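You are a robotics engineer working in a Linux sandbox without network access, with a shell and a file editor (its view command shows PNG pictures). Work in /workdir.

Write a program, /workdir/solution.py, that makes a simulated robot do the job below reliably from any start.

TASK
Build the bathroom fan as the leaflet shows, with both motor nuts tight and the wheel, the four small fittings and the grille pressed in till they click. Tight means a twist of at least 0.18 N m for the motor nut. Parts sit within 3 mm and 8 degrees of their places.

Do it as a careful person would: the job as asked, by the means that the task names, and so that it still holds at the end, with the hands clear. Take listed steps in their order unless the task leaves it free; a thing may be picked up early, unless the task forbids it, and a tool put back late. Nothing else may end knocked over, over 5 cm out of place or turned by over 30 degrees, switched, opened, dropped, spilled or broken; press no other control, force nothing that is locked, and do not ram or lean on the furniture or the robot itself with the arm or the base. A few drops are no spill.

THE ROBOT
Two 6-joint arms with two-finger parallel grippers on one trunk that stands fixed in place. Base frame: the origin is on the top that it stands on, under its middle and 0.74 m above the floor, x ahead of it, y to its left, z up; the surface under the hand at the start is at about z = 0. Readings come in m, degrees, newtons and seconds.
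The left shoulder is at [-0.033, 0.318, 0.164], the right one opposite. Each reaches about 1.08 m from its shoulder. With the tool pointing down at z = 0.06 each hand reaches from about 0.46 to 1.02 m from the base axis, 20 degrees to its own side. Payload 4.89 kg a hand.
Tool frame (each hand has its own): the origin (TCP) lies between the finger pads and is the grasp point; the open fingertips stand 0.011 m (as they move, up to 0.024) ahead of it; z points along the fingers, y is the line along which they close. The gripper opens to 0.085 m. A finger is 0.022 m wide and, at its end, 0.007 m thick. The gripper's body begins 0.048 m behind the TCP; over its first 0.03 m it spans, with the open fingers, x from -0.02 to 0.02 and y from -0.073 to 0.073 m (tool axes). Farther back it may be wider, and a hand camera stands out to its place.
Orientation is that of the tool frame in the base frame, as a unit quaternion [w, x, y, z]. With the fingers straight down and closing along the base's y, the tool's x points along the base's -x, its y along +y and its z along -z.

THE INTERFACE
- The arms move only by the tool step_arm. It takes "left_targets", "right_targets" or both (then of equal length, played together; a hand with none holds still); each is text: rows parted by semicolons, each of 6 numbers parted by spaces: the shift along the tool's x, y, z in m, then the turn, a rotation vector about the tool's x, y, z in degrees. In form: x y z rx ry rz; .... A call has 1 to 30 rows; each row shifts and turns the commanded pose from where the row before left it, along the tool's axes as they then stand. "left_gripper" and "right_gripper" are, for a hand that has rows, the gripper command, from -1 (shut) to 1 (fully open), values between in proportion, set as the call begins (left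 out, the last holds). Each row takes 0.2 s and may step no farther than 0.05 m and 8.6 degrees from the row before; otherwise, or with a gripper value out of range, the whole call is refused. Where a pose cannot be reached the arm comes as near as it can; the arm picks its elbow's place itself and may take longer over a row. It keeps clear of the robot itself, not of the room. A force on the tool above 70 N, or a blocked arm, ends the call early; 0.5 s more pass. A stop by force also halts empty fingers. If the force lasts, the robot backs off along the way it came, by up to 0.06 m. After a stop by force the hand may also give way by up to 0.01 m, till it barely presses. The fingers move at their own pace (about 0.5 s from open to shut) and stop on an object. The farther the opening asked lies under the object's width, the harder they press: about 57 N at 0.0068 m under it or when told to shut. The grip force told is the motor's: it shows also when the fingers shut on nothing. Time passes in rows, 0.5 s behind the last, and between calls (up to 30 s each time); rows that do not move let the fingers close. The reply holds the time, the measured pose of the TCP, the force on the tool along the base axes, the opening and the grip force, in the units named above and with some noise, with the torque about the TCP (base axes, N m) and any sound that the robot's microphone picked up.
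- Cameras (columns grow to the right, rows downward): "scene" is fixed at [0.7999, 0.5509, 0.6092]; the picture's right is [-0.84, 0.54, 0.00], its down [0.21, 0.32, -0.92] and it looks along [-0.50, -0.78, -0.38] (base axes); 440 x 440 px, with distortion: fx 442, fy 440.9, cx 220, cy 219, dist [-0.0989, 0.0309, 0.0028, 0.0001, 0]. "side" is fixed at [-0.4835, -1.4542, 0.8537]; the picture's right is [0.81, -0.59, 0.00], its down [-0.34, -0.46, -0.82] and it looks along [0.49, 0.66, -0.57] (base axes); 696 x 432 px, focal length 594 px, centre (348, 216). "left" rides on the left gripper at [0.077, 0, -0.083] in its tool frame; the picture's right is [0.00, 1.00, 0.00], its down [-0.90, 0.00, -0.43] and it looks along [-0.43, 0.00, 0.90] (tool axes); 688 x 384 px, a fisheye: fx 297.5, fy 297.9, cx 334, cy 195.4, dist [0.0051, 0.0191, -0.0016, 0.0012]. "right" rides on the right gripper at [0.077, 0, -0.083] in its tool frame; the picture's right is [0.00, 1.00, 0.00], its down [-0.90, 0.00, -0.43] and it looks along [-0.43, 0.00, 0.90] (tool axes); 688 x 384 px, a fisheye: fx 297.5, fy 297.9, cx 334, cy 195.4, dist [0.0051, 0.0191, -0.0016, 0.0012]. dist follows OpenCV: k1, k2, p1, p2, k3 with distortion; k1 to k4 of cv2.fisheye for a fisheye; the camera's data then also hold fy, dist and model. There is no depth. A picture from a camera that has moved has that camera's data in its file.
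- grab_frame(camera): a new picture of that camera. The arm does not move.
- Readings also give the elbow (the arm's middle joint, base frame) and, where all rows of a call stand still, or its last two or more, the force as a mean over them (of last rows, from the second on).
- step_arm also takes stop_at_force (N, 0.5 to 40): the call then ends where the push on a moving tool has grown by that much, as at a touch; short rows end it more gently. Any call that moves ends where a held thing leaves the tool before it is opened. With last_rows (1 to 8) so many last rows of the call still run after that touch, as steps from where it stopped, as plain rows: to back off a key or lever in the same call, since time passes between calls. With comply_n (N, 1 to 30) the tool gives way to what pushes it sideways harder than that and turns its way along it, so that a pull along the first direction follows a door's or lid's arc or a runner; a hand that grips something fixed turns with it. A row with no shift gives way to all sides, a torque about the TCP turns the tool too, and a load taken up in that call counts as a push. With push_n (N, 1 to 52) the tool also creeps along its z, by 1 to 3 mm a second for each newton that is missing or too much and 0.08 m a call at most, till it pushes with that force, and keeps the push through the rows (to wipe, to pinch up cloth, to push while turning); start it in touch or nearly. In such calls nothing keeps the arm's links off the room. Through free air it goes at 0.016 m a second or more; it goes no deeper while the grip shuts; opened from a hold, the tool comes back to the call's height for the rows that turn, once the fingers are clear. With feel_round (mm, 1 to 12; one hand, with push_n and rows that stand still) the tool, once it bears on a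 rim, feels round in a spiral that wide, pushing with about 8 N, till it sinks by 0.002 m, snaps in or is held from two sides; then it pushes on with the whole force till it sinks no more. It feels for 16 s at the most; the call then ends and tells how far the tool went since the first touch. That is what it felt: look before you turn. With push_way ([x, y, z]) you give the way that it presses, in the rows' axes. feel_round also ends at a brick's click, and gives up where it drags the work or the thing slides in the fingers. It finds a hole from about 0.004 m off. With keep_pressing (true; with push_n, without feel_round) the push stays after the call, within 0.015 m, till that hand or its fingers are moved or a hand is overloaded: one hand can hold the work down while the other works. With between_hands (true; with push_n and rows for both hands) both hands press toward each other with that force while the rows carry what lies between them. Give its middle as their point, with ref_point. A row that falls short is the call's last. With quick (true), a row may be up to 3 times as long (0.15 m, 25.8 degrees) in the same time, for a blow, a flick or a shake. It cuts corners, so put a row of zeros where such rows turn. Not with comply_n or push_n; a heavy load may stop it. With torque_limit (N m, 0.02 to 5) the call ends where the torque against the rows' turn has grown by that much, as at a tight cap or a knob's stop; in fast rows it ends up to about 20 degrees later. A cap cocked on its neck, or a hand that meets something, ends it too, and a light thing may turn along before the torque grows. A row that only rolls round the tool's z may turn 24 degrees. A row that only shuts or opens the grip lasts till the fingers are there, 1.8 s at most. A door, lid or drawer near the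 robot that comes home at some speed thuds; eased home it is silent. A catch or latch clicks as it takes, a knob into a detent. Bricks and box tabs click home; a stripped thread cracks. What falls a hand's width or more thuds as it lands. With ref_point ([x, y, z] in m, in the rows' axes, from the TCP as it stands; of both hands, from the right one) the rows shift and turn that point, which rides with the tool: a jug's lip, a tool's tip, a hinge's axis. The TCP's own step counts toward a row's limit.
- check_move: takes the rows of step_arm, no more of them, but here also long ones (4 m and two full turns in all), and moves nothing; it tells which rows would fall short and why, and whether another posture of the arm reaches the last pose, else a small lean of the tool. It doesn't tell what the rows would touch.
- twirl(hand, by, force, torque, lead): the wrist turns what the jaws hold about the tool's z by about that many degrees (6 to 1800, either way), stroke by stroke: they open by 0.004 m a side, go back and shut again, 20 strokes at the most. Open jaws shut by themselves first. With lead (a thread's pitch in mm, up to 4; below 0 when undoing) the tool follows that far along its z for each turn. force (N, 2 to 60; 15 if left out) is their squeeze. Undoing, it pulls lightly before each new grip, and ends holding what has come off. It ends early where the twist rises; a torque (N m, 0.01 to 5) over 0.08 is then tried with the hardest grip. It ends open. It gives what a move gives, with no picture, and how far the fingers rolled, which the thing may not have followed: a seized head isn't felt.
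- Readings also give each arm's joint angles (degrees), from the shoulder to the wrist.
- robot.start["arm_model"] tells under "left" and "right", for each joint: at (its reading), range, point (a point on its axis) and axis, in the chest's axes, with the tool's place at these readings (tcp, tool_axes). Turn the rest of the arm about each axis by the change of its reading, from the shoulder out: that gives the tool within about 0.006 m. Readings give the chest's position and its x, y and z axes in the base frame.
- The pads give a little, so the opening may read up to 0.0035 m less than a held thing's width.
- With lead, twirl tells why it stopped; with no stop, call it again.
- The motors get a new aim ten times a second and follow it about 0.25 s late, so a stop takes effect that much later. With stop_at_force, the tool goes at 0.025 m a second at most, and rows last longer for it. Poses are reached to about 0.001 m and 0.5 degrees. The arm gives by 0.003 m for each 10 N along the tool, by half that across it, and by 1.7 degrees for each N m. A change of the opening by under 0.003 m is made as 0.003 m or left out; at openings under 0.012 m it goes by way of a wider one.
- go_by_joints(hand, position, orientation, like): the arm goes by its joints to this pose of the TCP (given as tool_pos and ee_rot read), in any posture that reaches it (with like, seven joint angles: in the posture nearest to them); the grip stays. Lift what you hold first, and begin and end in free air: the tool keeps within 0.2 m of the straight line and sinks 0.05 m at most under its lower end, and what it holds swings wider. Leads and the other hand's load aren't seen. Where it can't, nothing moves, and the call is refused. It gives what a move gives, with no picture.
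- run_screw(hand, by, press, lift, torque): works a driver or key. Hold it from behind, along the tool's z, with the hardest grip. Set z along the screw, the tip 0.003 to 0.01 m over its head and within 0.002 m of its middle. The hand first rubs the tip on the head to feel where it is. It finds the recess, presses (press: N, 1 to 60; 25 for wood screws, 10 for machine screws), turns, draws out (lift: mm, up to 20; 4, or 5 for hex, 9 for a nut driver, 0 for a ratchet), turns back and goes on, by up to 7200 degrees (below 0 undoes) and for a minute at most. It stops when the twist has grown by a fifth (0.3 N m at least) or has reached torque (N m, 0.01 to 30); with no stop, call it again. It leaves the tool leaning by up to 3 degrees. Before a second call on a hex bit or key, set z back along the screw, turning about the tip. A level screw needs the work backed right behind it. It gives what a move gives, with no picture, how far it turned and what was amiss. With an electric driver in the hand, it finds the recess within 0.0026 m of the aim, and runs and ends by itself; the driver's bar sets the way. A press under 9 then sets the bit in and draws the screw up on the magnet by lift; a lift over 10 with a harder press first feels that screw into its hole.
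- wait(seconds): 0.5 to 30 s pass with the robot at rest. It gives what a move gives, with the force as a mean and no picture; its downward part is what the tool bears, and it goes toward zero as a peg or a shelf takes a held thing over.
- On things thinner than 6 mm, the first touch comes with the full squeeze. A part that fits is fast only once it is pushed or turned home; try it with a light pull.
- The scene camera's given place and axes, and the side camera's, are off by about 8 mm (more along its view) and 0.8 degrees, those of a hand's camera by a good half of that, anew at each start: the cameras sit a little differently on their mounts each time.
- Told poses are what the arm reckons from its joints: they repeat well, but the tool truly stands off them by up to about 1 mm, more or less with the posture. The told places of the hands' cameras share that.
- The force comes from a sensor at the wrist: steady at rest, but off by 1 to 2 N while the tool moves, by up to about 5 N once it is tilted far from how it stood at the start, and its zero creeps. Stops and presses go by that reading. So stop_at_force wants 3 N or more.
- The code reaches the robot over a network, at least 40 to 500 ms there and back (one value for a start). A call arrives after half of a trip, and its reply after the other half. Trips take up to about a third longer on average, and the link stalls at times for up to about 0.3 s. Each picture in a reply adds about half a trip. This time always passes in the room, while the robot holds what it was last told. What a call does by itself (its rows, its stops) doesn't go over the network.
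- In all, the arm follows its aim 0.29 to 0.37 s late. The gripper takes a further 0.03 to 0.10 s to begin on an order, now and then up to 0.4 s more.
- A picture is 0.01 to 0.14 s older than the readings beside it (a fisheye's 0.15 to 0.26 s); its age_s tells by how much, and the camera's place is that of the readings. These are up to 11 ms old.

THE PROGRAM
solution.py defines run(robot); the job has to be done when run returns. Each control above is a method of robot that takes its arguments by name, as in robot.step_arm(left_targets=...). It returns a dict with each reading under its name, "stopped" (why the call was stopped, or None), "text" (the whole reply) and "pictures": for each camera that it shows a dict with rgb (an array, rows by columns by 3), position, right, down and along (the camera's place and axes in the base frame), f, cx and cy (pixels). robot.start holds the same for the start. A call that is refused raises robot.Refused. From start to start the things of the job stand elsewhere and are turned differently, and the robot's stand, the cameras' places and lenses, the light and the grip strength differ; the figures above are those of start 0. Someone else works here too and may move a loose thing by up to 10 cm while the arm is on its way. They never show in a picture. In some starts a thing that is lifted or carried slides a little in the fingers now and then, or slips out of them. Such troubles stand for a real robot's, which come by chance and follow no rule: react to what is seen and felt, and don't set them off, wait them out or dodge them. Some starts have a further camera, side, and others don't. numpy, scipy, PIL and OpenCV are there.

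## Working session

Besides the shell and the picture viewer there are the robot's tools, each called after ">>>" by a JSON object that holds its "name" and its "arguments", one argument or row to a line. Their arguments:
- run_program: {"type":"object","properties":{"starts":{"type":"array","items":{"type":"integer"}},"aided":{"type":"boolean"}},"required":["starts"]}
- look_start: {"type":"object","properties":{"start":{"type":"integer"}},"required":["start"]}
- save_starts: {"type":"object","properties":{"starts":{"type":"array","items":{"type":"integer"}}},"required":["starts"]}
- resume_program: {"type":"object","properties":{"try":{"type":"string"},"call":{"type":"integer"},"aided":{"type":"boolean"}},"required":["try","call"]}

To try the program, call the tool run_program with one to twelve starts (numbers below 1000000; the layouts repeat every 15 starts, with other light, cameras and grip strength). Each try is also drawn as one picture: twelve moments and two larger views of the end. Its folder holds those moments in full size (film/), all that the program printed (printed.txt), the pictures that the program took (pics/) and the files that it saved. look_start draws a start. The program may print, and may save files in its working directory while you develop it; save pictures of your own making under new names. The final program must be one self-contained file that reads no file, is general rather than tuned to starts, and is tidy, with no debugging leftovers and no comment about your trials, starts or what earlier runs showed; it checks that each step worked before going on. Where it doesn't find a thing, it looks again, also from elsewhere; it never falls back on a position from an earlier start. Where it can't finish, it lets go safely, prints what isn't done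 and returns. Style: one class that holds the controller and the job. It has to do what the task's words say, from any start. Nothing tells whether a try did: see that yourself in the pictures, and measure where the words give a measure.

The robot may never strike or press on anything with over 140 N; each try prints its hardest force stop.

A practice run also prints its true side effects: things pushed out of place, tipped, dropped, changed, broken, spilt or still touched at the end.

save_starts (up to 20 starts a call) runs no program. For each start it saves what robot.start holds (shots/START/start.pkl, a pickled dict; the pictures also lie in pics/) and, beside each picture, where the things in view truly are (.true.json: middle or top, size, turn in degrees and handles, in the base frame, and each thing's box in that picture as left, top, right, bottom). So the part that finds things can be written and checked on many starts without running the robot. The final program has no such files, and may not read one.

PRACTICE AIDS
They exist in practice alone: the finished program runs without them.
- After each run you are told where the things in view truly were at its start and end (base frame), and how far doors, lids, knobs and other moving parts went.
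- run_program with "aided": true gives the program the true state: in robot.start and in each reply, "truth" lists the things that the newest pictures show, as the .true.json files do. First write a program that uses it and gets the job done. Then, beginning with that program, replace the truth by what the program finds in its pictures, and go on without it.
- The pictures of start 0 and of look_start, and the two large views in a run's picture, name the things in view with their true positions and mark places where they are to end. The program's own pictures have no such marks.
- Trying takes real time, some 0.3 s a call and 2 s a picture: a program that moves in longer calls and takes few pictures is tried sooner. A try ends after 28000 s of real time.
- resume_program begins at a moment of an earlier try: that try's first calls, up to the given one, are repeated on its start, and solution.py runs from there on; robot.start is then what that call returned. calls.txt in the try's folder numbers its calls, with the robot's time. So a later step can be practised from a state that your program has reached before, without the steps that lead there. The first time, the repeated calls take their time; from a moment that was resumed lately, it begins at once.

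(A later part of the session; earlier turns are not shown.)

View /workdir/view/a.png

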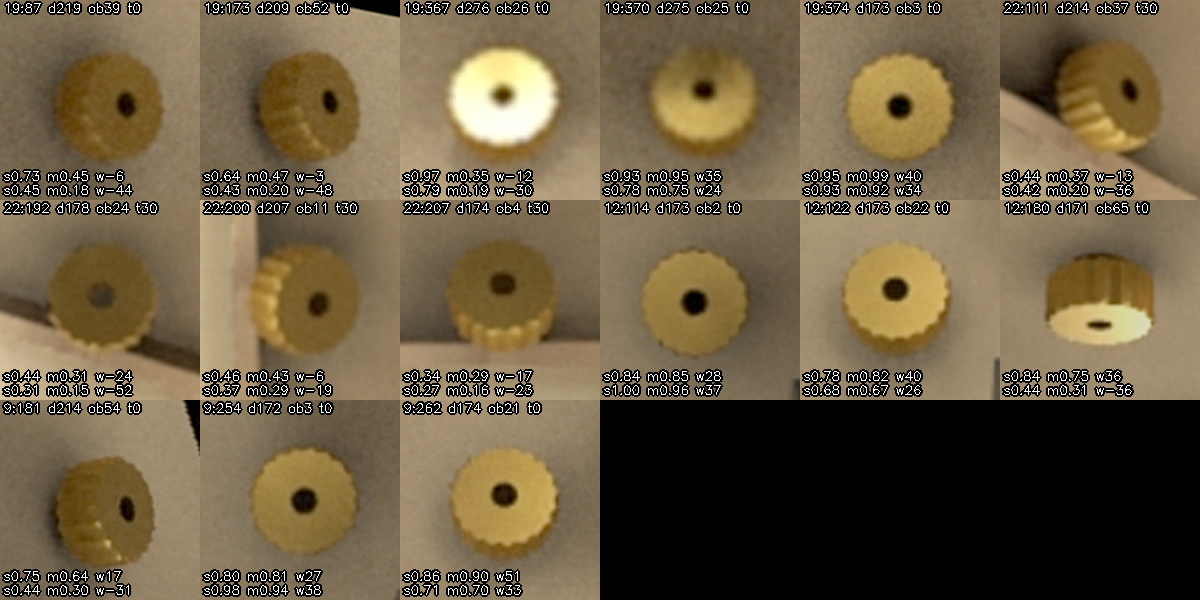

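```bash
cd /workdir && wc -l src/*.py dev/*.py tools/*
```

```text
    85 src/a_head.py
   382 src/b_models.py
   212 src/c_motion.py
   361 src/d_vision.py
   166 src/e_plan.py
   276 src/f_job.py
    33 dev/base.py
    14 dev/d1.py
    24 dev/e1.py
    40 dev/j.py
    24 dev/m1.py
    24 dev/m2.py
    19 dev/m3.py
    22 dev/m4.py
    25 dev/m5.py
    31 dev/mlib.py
    23 dev/r1.py
    16 dev/r2.py
    11 dev/r3.py
    32 tools/bank.py
    43 tools/cam.py
   137 tools/core0.py
     4 tools/lg.sh
    55 tools/lib0.py
    29 tools/m_cal.py
    23 tools/m_grip.py
    33 tools/m_house.py
    32 tools/m_parts.py
    25 tools/m_parts2.py
    16 tools/m_rail.py
    92 tools/mock.py
    39 tools/off.py
    12 tools/ov.py
     3 tools/sec.sh
    42 tools/shape.py
    18 tools/slides.py
    14 tools/slips.py
    14 tools/stats.py
     4 tools/sub.py
    11 tools/surv.py
    10 tools/t_board.py
     9 tools/t_cal.py
    26 tools/t_col.py
    14 tools/t_find.py
    13 tools/t_misc.py
    15 tools/t_ortho.py
    36 tools/t_plan.py
     5 tools/t_sheet.py
    17 tools/t_survey.py
    24 tools/t_zoom.py
    13 tools/truth_table.py
    33 tools/z.py
    20 tools/zo.py
  2701 total
```

```bash
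cd /workdir && cat src/a_head.py src/b_models.py
```

```text
"""Builds the bathroom fan in the leaflet's order.

Every thing is a small solid model that is fitted to the edges in the hand cameras' pictures.
The right hand does the work; the left one is parked out of its way.
Poses are 4 x 4 matrices in metres and angles are degrees; the models are written in millimetres.
"""
import contextlib
import functools
import heapq
import itertools
import time
from types import SimpleNamespace as Record

import cv2
import numpy as np
from numpy.linalg import inv, norm
from scipy.spatial.transform import Rotation


def shift(x=0.0, y=0.0, z=0.0):
    pose = np.eye(4)
    pose[:3, 3] = x, y, z
    return pose


def turn(x=0.0, y=0.0, z=0.0):
    pose = np.eye(4)
    pose[:3, :3] = cv2.Rodrigues(np.radians([x, y, z], dtype=float))[0]
    return pose


def turn_of(pose):
    return Rotation.from_matrix(pose[:3, :3]).as_rotvec(degrees=True)


def carry(pose, points):
    return np.asarray(points) @ pose[:3, :3].T + pose[:3, 3]


def wrap(angle, period=360):
    return (angle + period / 2) % period - period / 2


def bearing(vector):
    return np.degrees(np.arctan2(vector[1], vector[0]))


def heading_to(angle):
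    return np.array([np.cos(np.radians(angle)), np.sin(np.radians(angle)), 0.0])


def hanging(point, yaw, lean=0.0):
    """A tool pose with the fingers down. The camera looks toward yaw; a positive lean lifts it."""
    return shift(*point) @ turn(z=yaw) @ turn(y=180 + lean)


def yaw_of(pose):
    return bearing(pose[:3, 1]) - 90


def raised(pose, height):
    return shift(z=height) @ pose


def apart(first, second):
    """The distance and the angle between two poses."""
    return norm(first[:3, 3] - second[:3, 3]), norm(turn_of(inv(first) @ second))


def cheapest_first(options, surcharge):
    """Yields the items of (cost, item) pairs by their full cost, working out a surcharge only once it matters."""
    queue = sorted((cost, number, False) for number, (cost, _) in enumerate(options))
    while queue:
        cost, number, complete = heapq.heappop(queue)
        if complete and cost < np.inf:
            yield options[number][1]
        elif not complete:
            heapq.heappush(queue, (cost + surcharge(options[number][1]), number, True))


def rows(start, poses):
    steps = [inv(a) @ b for a, b in zip([start] + poses, poses)]
    return '; '.join(' '.join(f'{value:.6f}' for value in [*step[:3, 3], *turn_of(step)]) for step in steps)


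# ---- solid models

def box(x0, x1, y0, y1, z0, z1, colour):
    low, high = np.sort([[x0, y0, z0], [x1, y1, z1]], axis=0) / 1000
    return Record(round=False, low=low, high=high, colour=colour)


def tube(u, v, radius, w0, w1, colour, bore=0.0, axis=2):
    """A cylinder from w0 to w1 along the given axis; u and v place it on the two axes that follow."""
    order = [(axis + 1) % 3, (axis + 2) % 3, axis]
    back = np.argsort(order)
    low = np.array([u - radius, v - radius, w0])[back] / 1000
    high = np.array([u + radius, v + radius, w1])[back] / 1000
    return Record(round=True, low=low, high=high, colour=colour, order=order, back=back,
                  radius=radius / 1000, bore=bore / 1000, half=(w1 - w0) / 2000)


def frame(x, y, half_x, half_y, wall, z0, z1, colour):
    """Four walls round an opening of the given half sizes."""
    out_x, out_y = half_x + wall, half_y + wall
    return ([box(x + s * half_x, x + s * out_x, y - out_y, y + out_y, z0, z1, colour) for s in (-1, 1)]
            + [box(x - out_x, x + out_x, y + s * half_y, y + s * out_y, z0, z1, colour) for s in (-1, 1)])


def solid(parts, colour, period=0, tipped=()):
    """A thing's model. Its colour is what gives it away in a picture, and it looks the same after a turn
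    by period about z (0: round). Tipped lists the turns about x and y in which it may lie, other than upright."""
    low, high = np.min([part.low for part in parts], axis=0), np.max([part.high for part in parts], axis=0)
    return Record(parts=parts, colour=colour, period=period, size=high - low, centre=(low + high) / 2,
                  corners=np.array(list(itertools.product(*zip(low, high)))), radius=norm(high - low) / 2,
                  rests=[turn(*angles) for angles in [(0, 0), *tipped]])


def step(seat, entry, lodged, handle, bite, widths, top, spread, clicks=False):
    """How a part goes in. Its foot ends at the seat, in the housing's frame; it first meets the housing at
    the height of entry and is surely caught at that of lodged. The fingertips go a bite past its handle, where
    it has the given widths across its y and its x. They press on it at the height of top, a spread apart."""
    return Record(seat=shift(*np.divide(seat, 1000)), travel=(entry - seat[2]) / 1000, lodged=(lodged - seat[2]) / 1000,
                  handle=np.divide(handle, 1000), bite=bite / 1000, widths=np.divide(widths, 1000), top=top / 1000,
                  spread=spread / 1000, clicks=clicks)


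def moved(part, offset):
    return Record(**{**vars(part), 'low': part.low + offset, 'high': part.high + offset})


WOOD, RIM, PLANK = (165, 140, 100), (186, 140, 92), (207, 180, 132)
WHITE, STEEL, GREY = (216, 214, 200), (162, 165, 162), (122, 127, 126)
SLATE, BLACK = (68, 68, 65), (33, 33, 31)
RED, ORANGE, COPPER = (204, 82, 62), (226, 102, 38), (160, 96, 58)
YELLOW, BRASS, BLUE = (225, 174, 42), (208, 161, 68), (66, 99, 162)
ON_HEAD, ON_SIDE, ON_FRONT, ON_BACK = (180, 0), (90, 0), (0, 90), (0, -90)

MODELS = {
    'housing': solid(
        frame(0, 0, 97.6, 92.6, 2.4, 0, 82, GREY) + [box(-100, 100, -95, 95, 0, 3, GREY)]
        + [tube(0, 40.5, 31, 97.3, 100.3, BLACK, axis=0),
           box(38.5, 81.5, -87.5, -52.5, 3, 40, BLACK), tube(60, -70, 12.6, 46, 49, WHITE, bore=8.5),
           box(-81.5, -38.5, -87.5, -52.5, 3, 40, BLACK), *frame(-60, -70, 12.5, 10.5, 3, 40, 49, WHITE),
           box(38.5, 81.5, 52.5, 87.5, 3, 40, BLACK), *frame(60, 70, 18.5, 10.5, 3, 40, 49, BLUE),
           box(-81.5, -38.5, 52.5, 91.5, 3, 40, BLACK), tube(-60, 72, 16.2, 40, 49, BLACK, bore=13)]
        + [part for s in (-1, 1) for part in (
            tube(62 * s, 0, 9, 3, 20, STEEL), tube(62 * s, 0, 3, 20, 45, STEEL),
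            box(100, 109, 43.5 * s, 49 * s, 0, 60, GREY), box(107, 109, 37.5 * s, 49 * s, 0, 60, GREY))],
        GREY, 360),
    'board': solid(frame(0, 0, 129, 144, 6, 0, 12, RIM) + [box(-130, 130, -145, 145, 0, 6, PLANK)], PLANK, 180),
    'foot': solid([tube(0, 0, 75, 0, 20, SLATE), tube(0, 0, 60, 20, 230, SLATE)], SLATE),
    'mount': solid([tube(0, 0, 11, 0, 12, RED, bore=3.5)], RED, 0, [ON_SIDE]),
    'motor': solid(
        [box(-28, 28, -18, 18, 0, 39.8, SLATE), box(-75, 75, -14, 14, 24.5, 26.5, STEEL),
         box(-14, 14, -25.5, 25.5, 8, 35, COPPER), tube(0, 0, 10.5, 39.8, 42.5, STEEL), tube(0, 0, 6.75, 42.5, 46, STEEL),
         tube(0, 0, 3, 46, 64, STEEL), tube(-62, 0, 4, 25, 26.6, SLATE), tube(62, 0, 4, 25, 26.6, SLATE)],
        GREY, 180, [ON_SIDE]),
    'nut': solid([tube(0, 0, 12.2, 3.4, 15, BRASS), tube(0, 0, 7.9, 0, 3.4, BRASS), tube(0, 0, 3.3, -0.05, 15.05, BLACK)],
                 BRASS, 0, [ON_HEAD, ON_SIDE]),
    'wheel': solid(
        [tube(0, 0, 50.4, 0, 2.5, WHITE), tube(0, 0, 49.4, 2.5, 21, STEEL, bore=42.3), tube(0, 0, 50.4, 21, 22, WHITE, bore=46),
         tube(0, 0, 9, 2.5, 26, WHITE), tube(0, 0, 3, 25, 26.05, SLATE)], WHITE),
    'gland': solid([tube(0, 0, 11.6, 7.3, 28, ORANGE, bore=5.7), tube(0, 0, 7.5, 0, 7.3, ORANGE)],
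                   ORANGE, 0, [ON_HEAD, ON_SIDE]),
    'receptacle': solid(
        [box(-12, 12, -10, 10, 1.3, 30, WHITE), box(-10, 10, -8, 8, 0, 1.3, WHITE)]
        + [box(x - 0.75, x + 0.75, -4, 4, 29, 30.05, BLACK) for x in (-6, 6)],
        WHITE, 180, [ON_HEAD, ON_SIDE, ON_FRONT]),
    'sensor': solid(
        [box(-18, 18, -10, 10, 1.7, 28, BLUE), box(-16, 16, -8, 8, 0, 1.7, BLUE), tube(0, 0, 5.6, 28, 32, WHITE)]
        + [box(x - 0.5, x + 0.5, -6, 6, 27, 28.05, BLACK) for x in (-15.5, -12.7, -9.9, 9.9, 12.7, 15.5)],
        BLUE, 180, [ON_HEAD, ON_SIDE, ON_FRONT]),
    'capacitor': solid([tube(0, 0, 12.6, 0, 35.6, YELLOW), tube(0, 0, 9, 35.6, 37, BLACK)], YELLOW, 0, [ON_HEAD, ON_SIDE]),
    'collar': solid(
        [box(-21, -17, -42, 42, 0, 76, SLATE), tube(0, 37.5, 34, -17, 21, SLATE, axis=0),
         box(-4, 19, -4, 4, 70, 90, SLATE), tube(0, 37.5, 30.6, -21.1, -20, STEEL, axis=0)], SLATE, 360,
        [ON_FRONT, ON_BACK]),
    'grille': solid(
        [box(-111, 111, -106, 106, 7.5, 14, WHITE), box(-97, 97, -92, 92, 0, 7.5, WHITE), tube(0, 0, 20, 14, 32.7, WHITE),
         tube(0, 0, 12, 32, 33, STEEL)] + [box(-90, 90, 73.3 * s, 76.7 * s, 13, 14.05, SLATE) for s in (-1, 1)],
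        WHITE, 180),
}

STEPS = {
    'mount 1': step((-62, 0, 20), 45, 40, (0, 0, 7), 5, [22], 12, 10),
    'mount 2': step((62, 0, 20), 45, 40, (0, 0, 7), 5, [22], 12, 10),
    'motor': step((0, 0, 8), 21, 16, (0, 0, 23), 11, [52, 0], 40, 26),
    'nut 1': step((-62, 0, 34.5), 45, 42.5, (0, 0, 9.5), 6.5, [25.8], 15, 10),
    'nut 2': step((62, 0, 34.5), 45, 42.5, (0, 0, 9.5), 6.5, [25.8], 15, 10),
    'wheel': step((0, 0, 54), 72, 66, (0, 0, 17), 10, [18], 25.5, 8, clicks=True),
    'gland': step((60, -70, 40), 49, 45, (0, 0, 19), 7, [23.6], 28, 10, clicks=True),
    'receptacle': step((-60, -70, 40), 49, 45, (0, 0, 19), 7, [20, 24], 30, 8, clicks=True),
    'sensor': step((60, 70, 40), 49, 45, (0, 0, 19), 7, [20, 36], 28, 17, clicks=True),
    'capacitor': step((-60, 72, 40), 49, 45.5, (0, 0, 22), 8, [25], 37, 8, clicks=True),
    'collar': step((122.3, 0, 3), 60, 10, (7.5, 0, 81), 8, [8, 0], 89.3, 0),
    'grille': step((0, 0, 75), 82, 79, (0, 0, 24), 8, [40], 32.7, 26, clicks=True),
}
BOARDS = ('board 1', 'board 2')

UP = np.array([0.0, 0.0, 1.0])
WIDEST = 0.085
GIVE = 0.0003  # m that the arm yields to each newton
TIGHT = 0.22  # N m, with a margin over the 0.18 that a nut needs
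WRIST_LENGTH, WRIST_OFFSET = 0.242, 0.134
PARKING = (0.38, 0.34, 0.33)
SAFE_HEIGHT, HOVER = 0.122, 0.05
SURVEY = ((0.30, -0.99, -90), (0.33, -0.83, -90), (0.33, -0.60, -30), (0.30, -0.37, 40), (0.28, -0.20, 90))
SLANTING = (-10, 50, 35)  # leans at which the camera sees a thing's side as well as its top
CAMERA_SLACK = (6, 6, 6, 1, 1, 1)
BENCH = Record(low=np.array([-0.02, -1.1]), high=np.array([0.53, -0.02]))


def kind_of(name):
    return name.split()[0]


def respun(model, pose):
    """A round model's pose, spun about its own axis till its x is level."""
    return pose if model.period else pose @ turn(z=bearing(pose[2, :2]) - 90)


def at_rest(model, pose, floor):
    """The nearest pose in which the model lies flat on a floor of this height."""
    middle, pose = carry(pose, model.centre), respun(model, pose).copy()
    axis = abs(pose[2, :3]).argmax()
    upright = Rotation.align_vectors([0, 0, np.sign(pose[2, axis])], pose[:3, axis])[0]
    pose[:3, :3] = upright.as_matrix() @ pose[:3, :3]
    corners = carry(pose, model.corners)
    return shift(*(middle - corners.mean(axis=0))[:2], floor - corners[:, 2].min()) @ pose


def turned_over(model, pose):
    return respun(model, pose @ shift(*model.centre) @ turn(*ON_HEAD) @ shift(*-model.centre))


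def tilt_of(pose):
    return np.degrees(np.arccos(np.clip(pose[2, 2], -1, 1)))


def fingertip(gap):
    """How far the fingertips stand ahead of the tool's origin at this opening."""
    return np.sqrt(0.0575 ** 2 - (gap / 2 - 0.0057) ** 2) - 0.033


@functools.cache
def hand_pieces(gap):
    """The gripper and its camera as convex pieces, each given by points on it in the tool's frame."""
    g, t = gap * 500, fingertip(gap) * 1000
    knuckle = 60 + 0.35 * g
    finger = [(-11, 11, [(g, t), (g + 7.5, t), (g + 7.5, t - 44), (g, t - 44)]),
              (-11, 11, [(g + 7, t - 6), (g + 12.5, t - 8), (g + 13, t - 44), (g + 7, t - 44)]),
              (-14, 14, [(g, t - 38), (g + 13, t - 38), (g + 20, t - 44), (g + 31, t - 44), (g + 31, t - 58), (g, t - 58)]),
              (-14, 14, [(g + 14, t - 50), (g + 31, t - 44), (knuckle, -62), (knuckle, -80), (40, -85)]),
              (-20, 20, [(g - 2, t - 50), (g + 14, t - 50), (22, -85), (4, -85)])]
    body = [(-20, 20, [(-25, -48), (25, -48), (42, -85), (-42, -85)]),
            (-38, 38, [(-38, -100), (38, -100), (38, -160), (-38, -160)]),
            (-56, -30, [(-20, -83), (20, -83), (20, -120), (-20, -120)]),
            (35, 98, [(-28, -77), (28, -77), (28, -125), (-28, -125)])]
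    pieces = []
    for x0, x1, outline in finger + [(a, b, np.multiply(o, (-1, 1))) for a, b, o in finger] + body:
        spacing = 3 if min(z for _, z in outline) > -100 else 8
        ring = np.vstack([np.linspace(a, b, int(norm(a - b) / spacing) + 2)
                          for a, b in zip(np.array(outline), np.roll(outline, -1, axis=0))])
        pieces.append(np.vstack([np.c_[np.full(len(ring), x), ring]
                                 for x in np.linspace(x0, x1, (x1 - x0) // spacing + 2)]) / 1000)
    return pieces


def hand_points(gap):
    return np.vstack(hand_pieces(round(gap, 3)))


def pad_corners(tool, gap):
    """Where the two ends of the fingertips' edge are, the lower one first."""
    corners = carry(tool, [(x, 0, fingertip(gap)) for x in (-0.011, 0.011)])
    return corners[corners[:, 2].argsort()]


def workable(tool):
    """Whether the tool hangs steeply enough, with its camera well off the bench."""
    return tool[2, 2] < -0.46 and tool[2, 0] > -0.65 and abs(tool[2, 1]) < 0.55


def distances(model, points):
    """How far each point, in the model's frame, lies outside each of its parts (below zero: inside)."""
    gaps = []
    for part in model.parts:
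        local = points - (part.low + part.high) / 2
        if part.round:
            u, v, w = local[:, part.order].T
            out = np.hypot(u, v)
            excess = np.c_[np.maximum(out - part.radius, part.bore - out if part.bore else -1), abs(w) - part.half]
        else:
            excess = abs(local) - (part.high - part.low) / 2
        gaps.append(norm(np.maximum(excess, 0), axis=1) + np.minimum(excess.max(axis=1), 0))
    return np.array(gaps)


# ---- pictures of the models

def camera_pose(picture):
    pose = shift(*picture['position'])
    pose[:3, :3] = Rotation.from_matrix(np.transpose([picture[axis] for axis in ('right', 'down', 'along')])).as_matrix()
    return pose


def project(view, points):
    """The pixels at which the fisheye camera sees these points."""
    local = carry(inv(view.pose), points)
    out = np.maximum(np.hypot(local[..., 0], local[..., 1]), 1e-12)
    angle = np.arctan2(out, local[..., 2])
    return view.centre + view.focal * local[..., :2] * (angle * np.polyval(view.lens, angle ** 2) / out)[..., None]


def sight(view, pixels):
    """The directions in which these pixels look."""
    flat = (np.asarray(pixels, float) - view.centre) / view.focal
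    out = angle = np.maximum(norm(flat, axis=-1, keepdims=True), 1e-9)
    for _ in range(8):
        angle = out / np.polyval(view.lens, angle ** 2)
    return np.concatenate([flat * np.sin(angle) / out, np.cos(angle)], axis=-1) @ view.pose[:3, :3].T


def sample(image, pixels):
    pixels = pixels.astype(np.float32)
    return cv2.remap(image, pixels[..., 0], pixels[..., 1], cv2.INTER_LINEAR)


def shade(rgb):
    """Colours as their hue and a little of their brightness, both measured from the table's wood."""
    level = np.log((np.asarray(rgb, np.float32) + 4) / np.float32(np.add(WOOD, 4)))
    hue = level[..., ::2] - level[..., 1:2]
    return np.concatenate([hue / (norm(hue, axis=-1, keepdims=True) + 0.5), level.mean(axis=-1, keepdims=True) / 5], axis=-1)


def likeness(first, second):
    return np.exp(-((first - second) ** 2).sum(axis=-1) / 0.05)


def grain(image, blur):
    """Which way the edges run at each pixel, as the cosine and sine of twice their angle."""
    level = np.log(image + 12)
    across, down = cv2.Sobel(level, -1, 1, 0, scale=1 / 8), cv2.Sobel(level, -1, 0, 1, scale=1 / 8)
    xx, yy, xy = (cv2.blur(product.sum(axis=2), (3, 3)) for product in (across ** 2, down ** 2, across * down))
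    return cv2.GaussianBlur(np.dstack([xx - yy, 2 * xy]) / (xx + yy + 0.004)[..., None], (0, 0), blur)


def bench_grid(cell, height):
    x, y = np.meshgrid(*(np.arange(a, b, cell) for a, b in zip(BENCH.low, BENCH.high)))
    return np.dstack([x, y, np.full_like(x, height)])


def hits(part, origin, rays):
    """Yields the rays that meet each face of a part, with their depths and the face's normals."""
    first, second = (part.low - origin) / rays, (part.high - origin) / rays
    near = np.minimum(first, second)
    depth = near.max(axis=1)
    met = np.flatnonzero(depth < np.maximum(first, second).min(axis=1))
    if not part.round:
        yield met, depth[met], np.eye(3)[near[met].argmax(axis=1)] * -np.sign(rays[met])
        return
    start, rays = (origin - (part.low + part.high) / 2)[part.order], rays[met][:, part.order]
    a, b = (rays[:, :2] ** 2).sum(axis=1), rays[:, :2] @ start[:2]
    for radius, side in ((part.radius, 1), (part.bore, -1))[:2 if part.bore else 1]:
        root = b * b - a * (start[:2] @ start[:2] - radius ** 2)
        depth = (-b - side * np.sqrt(np.maximum(root, 0))) / a
        point = start + depth[:, None] * rays
        good = (root > 0) & (abs(point[:, 2]) < part.half)
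        yield met[good], depth[good], (point[good] * (side / radius, side / radius, 0))[:, part.back]
    facing = -np.sign(rays[:, 2])
    depth = (facing * part.half - start[2]) / rays[:, 2]
    out = norm(start[:2] + depth[:, None] * rays[:, :2], axis=1)
    good = (out < part.radius) & (out >= part.bore)
    yield met[good], depth[good], np.outer(facing[good], (0, 0, 1))[:, part.back]


def render(scene, origin, rays):
    """What each ray meets among the scene's (model, pose) pairs, or else on the table: its depth, its
    colour, how much light that gets, and the number of the thing (-1 for the table)."""
    depth = origin[2] / np.maximum(-rays[:, 2], 1e-3) + 0.01
    colour, light, owner = np.full((len(rays), 3), WOOD, float), np.ones(len(rays)), np.full(len(rays), -1)
    for number, (model, pose) in enumerate(scene):
        toward = carry(pose, model.centre) - origin
        near = np.flatnonzero(toward @ toward - (rays @ toward) ** 2 < model.radius ** 2)
        start, local = carry(inv(pose), origin), rays[near] @ pose[:3, :3] + 1e-12
        for part in model.parts if len(near) else ():
            for met, far, normals in hits(part, start, local):
                front = (far > 0) & (far < depth[near[met]])
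                index = near[met[front]]
                depth[index], colour[index], owner[index] = far[front], part.colour, number
                light[index] = 0.62 + 0.38 * np.maximum(normals[front] @ pose[2, :3], -0.5)
    return Record(depth=depth, colour=colour, light=light, owner=owner)


def wireframe(model, origin, spacing):
    """Points on a model's edges and on its cylinders' outlines as seen from origin, with their tangents."""
    points, tangents = [], []

    def line(a, b):
        count = int(norm(b - a) / spacing + 0.5)
        points.append(a + np.outer((np.arange(count) + 0.5) / max(count, 1), b - a))
        tangents.append(np.tile((b - a) / norm(b - a), (count, 1)))

    for part in model.parts:
        if not part.round:
            corners = np.array(list(itertools.product(*zip(part.low, part.high))))
            for corner, bit in itertools.product(range(8), (1, 2, 4)):
                if not corner & bit:
                    line(corners[corner], corners[corner | bit])
            continue
        middle, axes = (part.low + part.high) / 2, np.eye(3)[part.order]
        for radius, end in itertools.product(filter(None, (part.radius, part.bore)), (-part.half, part.half)):
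            angles = np.linspace(0, 2 * np.pi, max(10, int(2 * np.pi * radius / spacing)), endpoint=False)
            points.append(middle + end * axes[2] + radius * np.c_[np.cos(angles), np.sin(angles)] @ axes[:2])
            tangents.append(np.c_[-np.sin(angles), np.cos(angles)] @ axes[:2])
        seen_from = axes[:2] @ (origin - middle)
        spread = np.degrees(np.arccos(min(1, part.radius / max(norm(seen_from), 1e-9))))
        for side in (-spread, spread):
            flank = middle + part.radius * heading_to(bearing(seen_from) + side) @ axes
            line(flank - part.half * axes[2], flank + part.half * axes[2])
    return np.vstack(points), np.vstack(tangents)


def unit(vectors):
    return vectors / np.maximum(norm(vectors, axis=-1, keepdims=True), 1e-12)


def expected_edges(view, model, pose, others):
    """The model's edge points that should show in a view, with their pixels, normals and steps in colour."""
    origin = view.pose[:3, 3]
    spacing = max(model.radius / 30, norm(carry(pose, model.centre) - origin) / 150)
    points, tangents = wireframe(model, carry(inv(pose), origin), spacing)
    points, tangents = carry(pose, points), tangents @ pose[:3, :3].T
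    pixels, rays = project(view, points), unit(points - origin)
    across = np.cross(rays, tangents)
    keep = (sample(view.clear, pixels[None])[0] > 0.99) & (norm(across, axis=1) > 0.3)
    points, tangents, pixels, rays, across = points[keep], tangents[keep], pixels[keep], rays[keep], unit(across[keep])
    sides = render([(model, pose)] + others, origin, unit(np.vstack([rays + 0.002 * across, rays - 0.002 * across])))
    depths, colours = sides.depth.reshape(2, -1), (sides.colour * sides.light[:, None]).reshape(2, -1, 3)
    distance, change = norm(points - origin, axis=1), colours[0] - colours[1]
    keep = ((abs(depths.min(axis=0) - distance) < 0.007) & (depths.max(axis=0) > distance - 0.0015)
            & (norm(change, axis=1) > 18) & (sides.owner.reshape(2, -1) == 0).any(axis=0))
    points, pixels = points[keep], pixels[keep]
    normals = unit(project(view, points + 1e-4 * tangents[keep]) - pixels)[:, ::-1] * (-1, 1)
    normals *= np.sign(((project(view, points + 1e-4 * across[keep]) - pixels) * normals).sum(axis=1))[:, None]
    return Record(points=points, pixels=pixels, normals=normals, change=unit(change[keep]),
                  leeway=np.maximum(1.1, 0.0006 * view.focal[0] / distance[keep]))


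def match_edges(view, edges, span):
    """How many pixels along its normal each edge truly lies, and how much to trust that."""
    offsets = np.arange(-span - 1, span + 1.01, 0.5)
    line = edges.pixels[:, None] + offsets[:, None] * edges.normals[:, None]
    along = edges.normals[:, None, ::-1] * (-1, 1)
    profile = sum(sample(view.image, line + k * along) for k in (-1, 0, 1)) / 3
    slope, offsets = profile[:, 2:] - profile[:, :-2], offsets[1:-1]
    strength = np.maximum((slope * edges.change[:, None]).sum(axis=2), 0.35 * norm(slope, axis=2))
    before, peak, after = strength[:, :-2], strength[:, 1:-1], strength[:, 2:]
    merit = np.where((peak > before) & (peak >= after) & (peak > 3.5), np.sqrt(peak), 0)
    merit *= np.exp(-(offsets[1:-1] / span) ** 2)
    best = np.arange(len(merit)), merit.argmax(axis=1)
    bend = np.minimum(before[best] - 2 * peak[best] + after[best], -1e-6)
    found = offsets[1:-1][best[1]] + 0.25 * np.clip((before[best] - after[best]) / bend, -2, 2)
    return found, np.where(merit[best] > 0, np.minimum(peak[best] / 20, 1), 0)
```

```bash
cd /workdir && cat src/c_motion.py
```

```text
class FanBuilder:
    """The controller of the arm, the vision and the job."""

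    def __init__(self, robot):
        self.robot = robot
        self.reading = dict(robot.start)
        self.arm = self.read_arm()
        self.aim = self.tool()
        self.way = UP
        self.eye = inv(self.aim) @ camera_pose(robot.start['pictures']['right'])
        self.mounting = np.eye(4)
        self.tint = None
        self.models = {name: MODELS[kind_of(name)] for name in ('foot', 'housing', *BOARDS, *STEPS)}
        self.where = {'foot': shift(*self.arm.foot)}
        self.fitted = []
        self.held = None
        self.shunned = []
        self.heard = ''

    # ---- the arm

    def tool(self, hand='right'):
        w, x, y, z = self.reading[hand + '_ee_rot']
        pose = shift(*self.reading[hand + '_tool_pos'])
        pose[:3, :3] = Rotation.from_quat([x, y, z, w]).as_matrix()
        return pose

    def gap(self):
        return self.reading['right_finger_gap']

    def wrist(self):
        return self.reading['right_joint angles'][-1]

    def read_arm(self):
        model = self.reading['arm_model']['right']
        joints = [i for i, axis in enumerate(model['axis']) if norm(axis) > 0.5]
        chest = np.array(self.reading['chest position'])
        home = shift(*(chest + model['tcp']))
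        home[:3, :3] = np.transpose(model['tool_axes'])
        arm = Record(joints=joints, home=home, **{key: np.array(model[key], float)[joints]
                                                  for key in ('at', 'range', 'point', 'axis')})
        arm.point += chest
        arm.foot = arm.point[0, :2]
        return arm

    def polar(self, point):
        """Bearing and distance of a point from the arm's foot."""
        offset = np.asarray(point)[:2] - self.arm.foot
        return bearing(offset), norm(offset)

    def forward(self, angles):
        """The tool's pose, and each joint's point and axis, at these joint angles."""
        pose, points, axes = np.eye(4), [], []
        for point, axis, change in zip(self.arm.point, self.arm.axis, angles - self.arm.at):
            points.append(carry(pose, point))
            axes.append(pose[:3, :3] @ axis)
            link = turn(*(axis * change))
            link[:3, 3] = point - link[:3, :3] @ point
            pose = pose @ link
        return pose @ self.arm.home, np.array(points), np.array(axes)

    def posture(self, goal):
        """Joint angles for a tool pose with the elbow up, or None where it is out of the joints' reach."""
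        heading, distance = self.polar(carry(goal, [0, 0, -WRIST_LENGTH]))
        heading -= np.degrees(np.arcsin(min(1, WRIST_OFFSET / distance)))
        angles = np.array([heading, 0, 110, 110, 90, wrap(heading - yaw_of(goal))])
        for _ in range(25):
            pose, points, axes = self.forward(angles)
            miss = np.r_[goal[:3, 3] - pose[:3, 3], np.radians(turn_of(goal @ inv(pose)))]
            if norm(miss) < 1e-3:
                angles[5] = wrap(angles[5])
                inside = (angles > self.arm.range[:, 0] + 2) & (angles < self.arm.range[:, 1] - 2)
                return angles if inside.all() and 12 < angles[4] < 168 else None
            rates = np.vstack([np.cross(axes, pose[:3, 3] - points).T, axes.T])
            step = np.degrees(np.linalg.solve(rates.T @ rates + 1e-5 * np.eye(6), rates.T @ miss))
            angles = angles + step * min(1, 25 / np.abs(step).max())
        return None

    def path(self, start, goals, stride=1):
        """Poses through the goals, a row apart. Long legs bend round the arm's foot, and the wrist
        turns the way that its range allows."""
        angles, poses = np.array(self.reading['right_joint angles'])[self.arm.joints], []
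        for goal in goals:
            yaw, swing = yaw_of(start), wrap(yaw_of(goal) - yaw_of(start))
            ahead = self.posture(goal)
            if ahead is not None:
                rough = ahead[0] - angles[0] - ahead[5] + angles[5]
                swing, angles = rough + wrap(swing - rough), ahead
            lean = turn(z=-yaw) @ shift(*-start[:3, 3]) @ start
            bend = turn_of(inv(lean) @ turn(z=-yaw_of(goal)) @ goal)
            (first, near), (last, far) = self.polar(start[:3, 3]), self.polar(goal[:3, 3])
            arc = np.radians(abs(last - first)) * max(near, far)
            length = norm([arc, far - near, goal[2, 3] - start[2, 3]])
            count = int(max(length / 0.048, norm([swing, norm(bend)]) / 8.2) / stride) + 1
            for s in np.arange(1, count + 1) / count:
                point = (1 - s) * start[:3, 3] + s * goal[:3, 3]
                if arc > 0.1:
                    point[:2] = self.arm.foot + (near + s * (far - near)) * heading_to(first + s * (last - first))[:2]
                poses.append(shift(*point) @ turn(z=yaw + s * swing) @ lean @ turn(*(s * bend)))
            start = goal
        return poses

    def call(self, control, **arguments):
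        reply = getattr(self.robot, control)(**arguments)
        self.reading.update(reply)
        self.heard += reply.get('heard') or ''
        return reply

    def go(self, *goals, opening=None, **options):
        """Moves the right hand through the goals and returns why it stopped early, or None."""
        if opening is not None:
            options['right_gripper'] = float(np.clip(2 * opening / WIDEST - 1, -1, 1))
        poses = self.path(self.aim, goals or [self.aim])
        for first in range(0, len(poses), 30):
            batch = poses[first:first + 30]
            reply = self.call('step_arm', right_targets=rows(self.aim, batch), **options)
            self.aim, reached = batch[-1].copy(), self.tool()
            miss = inv(self.aim) @ reached
            if 'now the measured one' in reply['text'] or norm(turn_of(miss)) > 1.5:
                self.aim = reached
            elif reply['stopped'] or norm(miss[:3, 3]) > 0.002:
                self.aim[:3, 3] = reached[:3, 3]
            if self.held and (self.reading['right_grasp_force'] < 2 or 'left the tool' in (reply['stopped'] or '')):
                self.held = None
                raise RuntimeError('it has left the fingers')
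            if reply['stopped']:
                return reply['stopped']
        return None

    def move(self, *goals, **options):
        """A move through free air."""
        if self.go(*goals, **options) or apart(self.tool(), goals[-1])[0] > 0.008:
            self.shunned.append(goals[-1])
            raise RuntimeError('the hand did not get through')

    def push(self, force, rows_long=4, **options):
        """Presses straight down from where the hand is and returns what that tells."""
        told = self.go(*[self.aim] * rows_long, push_n=force, push_way=(-self.aim[2, :3]).round(4).tolist(), **options)
        self.aim[:3, 3] = self.tool()[:3, 3] - (0, 0, GIVE * self.reading['right_ft_force'][2])
        return told or ''

    def roll(self, angle, **options):
        """Rolls the hand about its own axis and returns why it stopped early, or None."""
        count = int(abs(angle) / 23.5) + 1
        reply = self.call('step_arm', right_targets='; '.join([f'0 0 0 0 0 {angle / count:.3f}'] * count), **options)
        self.aim = self.tool() if reply['stopped'] else self.aim @ turn(z=angle)
        return reply['stopped']

    def settle(self, goal, within=0.0007):
        """Goes to a goal close by and takes out what is left between it and the measured pose."""
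        for _ in range(3):
            miss, lag = inv(goal) @ self.tool(), inv(self.aim) @ self.tool()
            if norm(miss[:2, 3]) < within and abs(miss[2, 3]) < within + 0.0005 and norm(turn_of(miss)) < 0.6:
                return
            gain = 0.5 if norm(lag[:3, 3]) < 0.0015 else 0.8
            self.aim = self.aim @ shift(*(gain * lag[:3, 3])) @ turn(*(0.6 * turn_of(lag)))
            self.go(goal)

    def way_up(self, tool, way=UP, load=None):
        """The pose, along this way from the tool's, from which the hand passes over everything on the bench."""
        points, load = hand_points(0.03)[::5], load or self.held
        if load:
            points = np.vstack([points, carry(inv(load.grip), self.models[load.name].corners)])
        lack = SAFE_HEIGHT - carry(tool, points)[:, 2].min()
        return shift(*way * max(0, lack) / way[2]) @ tool

    def swung_out(self, tool):
        """The pose moved away from the arm's foot till the hand can turn freely."""
        heading, distance = self.polar(tool[:3, 3])
        wrist = distance - WRIST_LENGTH * tool[:3, 2] @ heading_to(heading)
        return shift(*heading_to(heading) * max(0, 0.22 - distance, 0.28 - wrist)) @ tool

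    def route(self, goal, way=UP, load=None):
        """Poses that lead up, across the bench and down along the way to the goal."""
        first, last, poses = self.way_up(self.aim, self.way), self.way_up(goal, way, load), [self.aim]
        across = [self.way_up(self.swung_out(pose), load=load) for pose in [first, *self.path(first, [last], 2.9)]]
        for pose in [first, *across, last]:
            if not np.allclose(pose, poses[-1], atol=0.002) and not np.allclose(pose, goal, atol=0.002):
                poses.append(pose)
        return poses[1:] + [goal]

    def in_reach(self, goal, way=UP, load=None):
        """Whether the arm can travel to the goal without meeting the robot itself."""
        goals = self.route(goal, way, load)[:29] + [shift(*way * 0.015) @ self.way_up(goal, way, load)]
        return 'fall short' not in self.robot.check_move(right_targets=rows(self.aim, goals))['text']

    def rise(self):
        """Lifts the hand to the travelling height, the way it came down or else straight up."""
        for way in (self.way, UP):
            above = self.way_up(self.aim, way)
            if apart(self.aim, above)[0] > 0.003:
                self.go(above)
        self.way = UP
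        if apart(self.aim, self.way_up(self.aim))[0] > 0.015:
            raise RuntimeError('the hand does not come up')

    def travel(self, goal, way=UP, **options):
        """Goes straight to a goal right above or below, and to any other by way of the travelling height."""
        distance, angle = apart(shift(z=goal[2, 3] - self.aim[2, 3]) @ self.aim, goal)
        if distance < 0.008 and angle < 12:
            self.move(goal, **options)
        else:
            self.rise()
            self.move(*self.route(goal, way), **options)
        self.way = way

    def park_left_hand(self):
        start = self.tool('left')
        corners = [start[:3, 3], [PARKING[0], start[1, 3], PARKING[2]], PARKING]
        poses = [shift(*(point - start[:3, 3])) @ start for a, b in zip(corners, corners[1:])
                 for point in np.linspace(a, b, int(norm(np.subtract(a, b)) / 0.045) + 2)[1:]]
        self.call('step_arm', left_targets=rows(start, poses))
```

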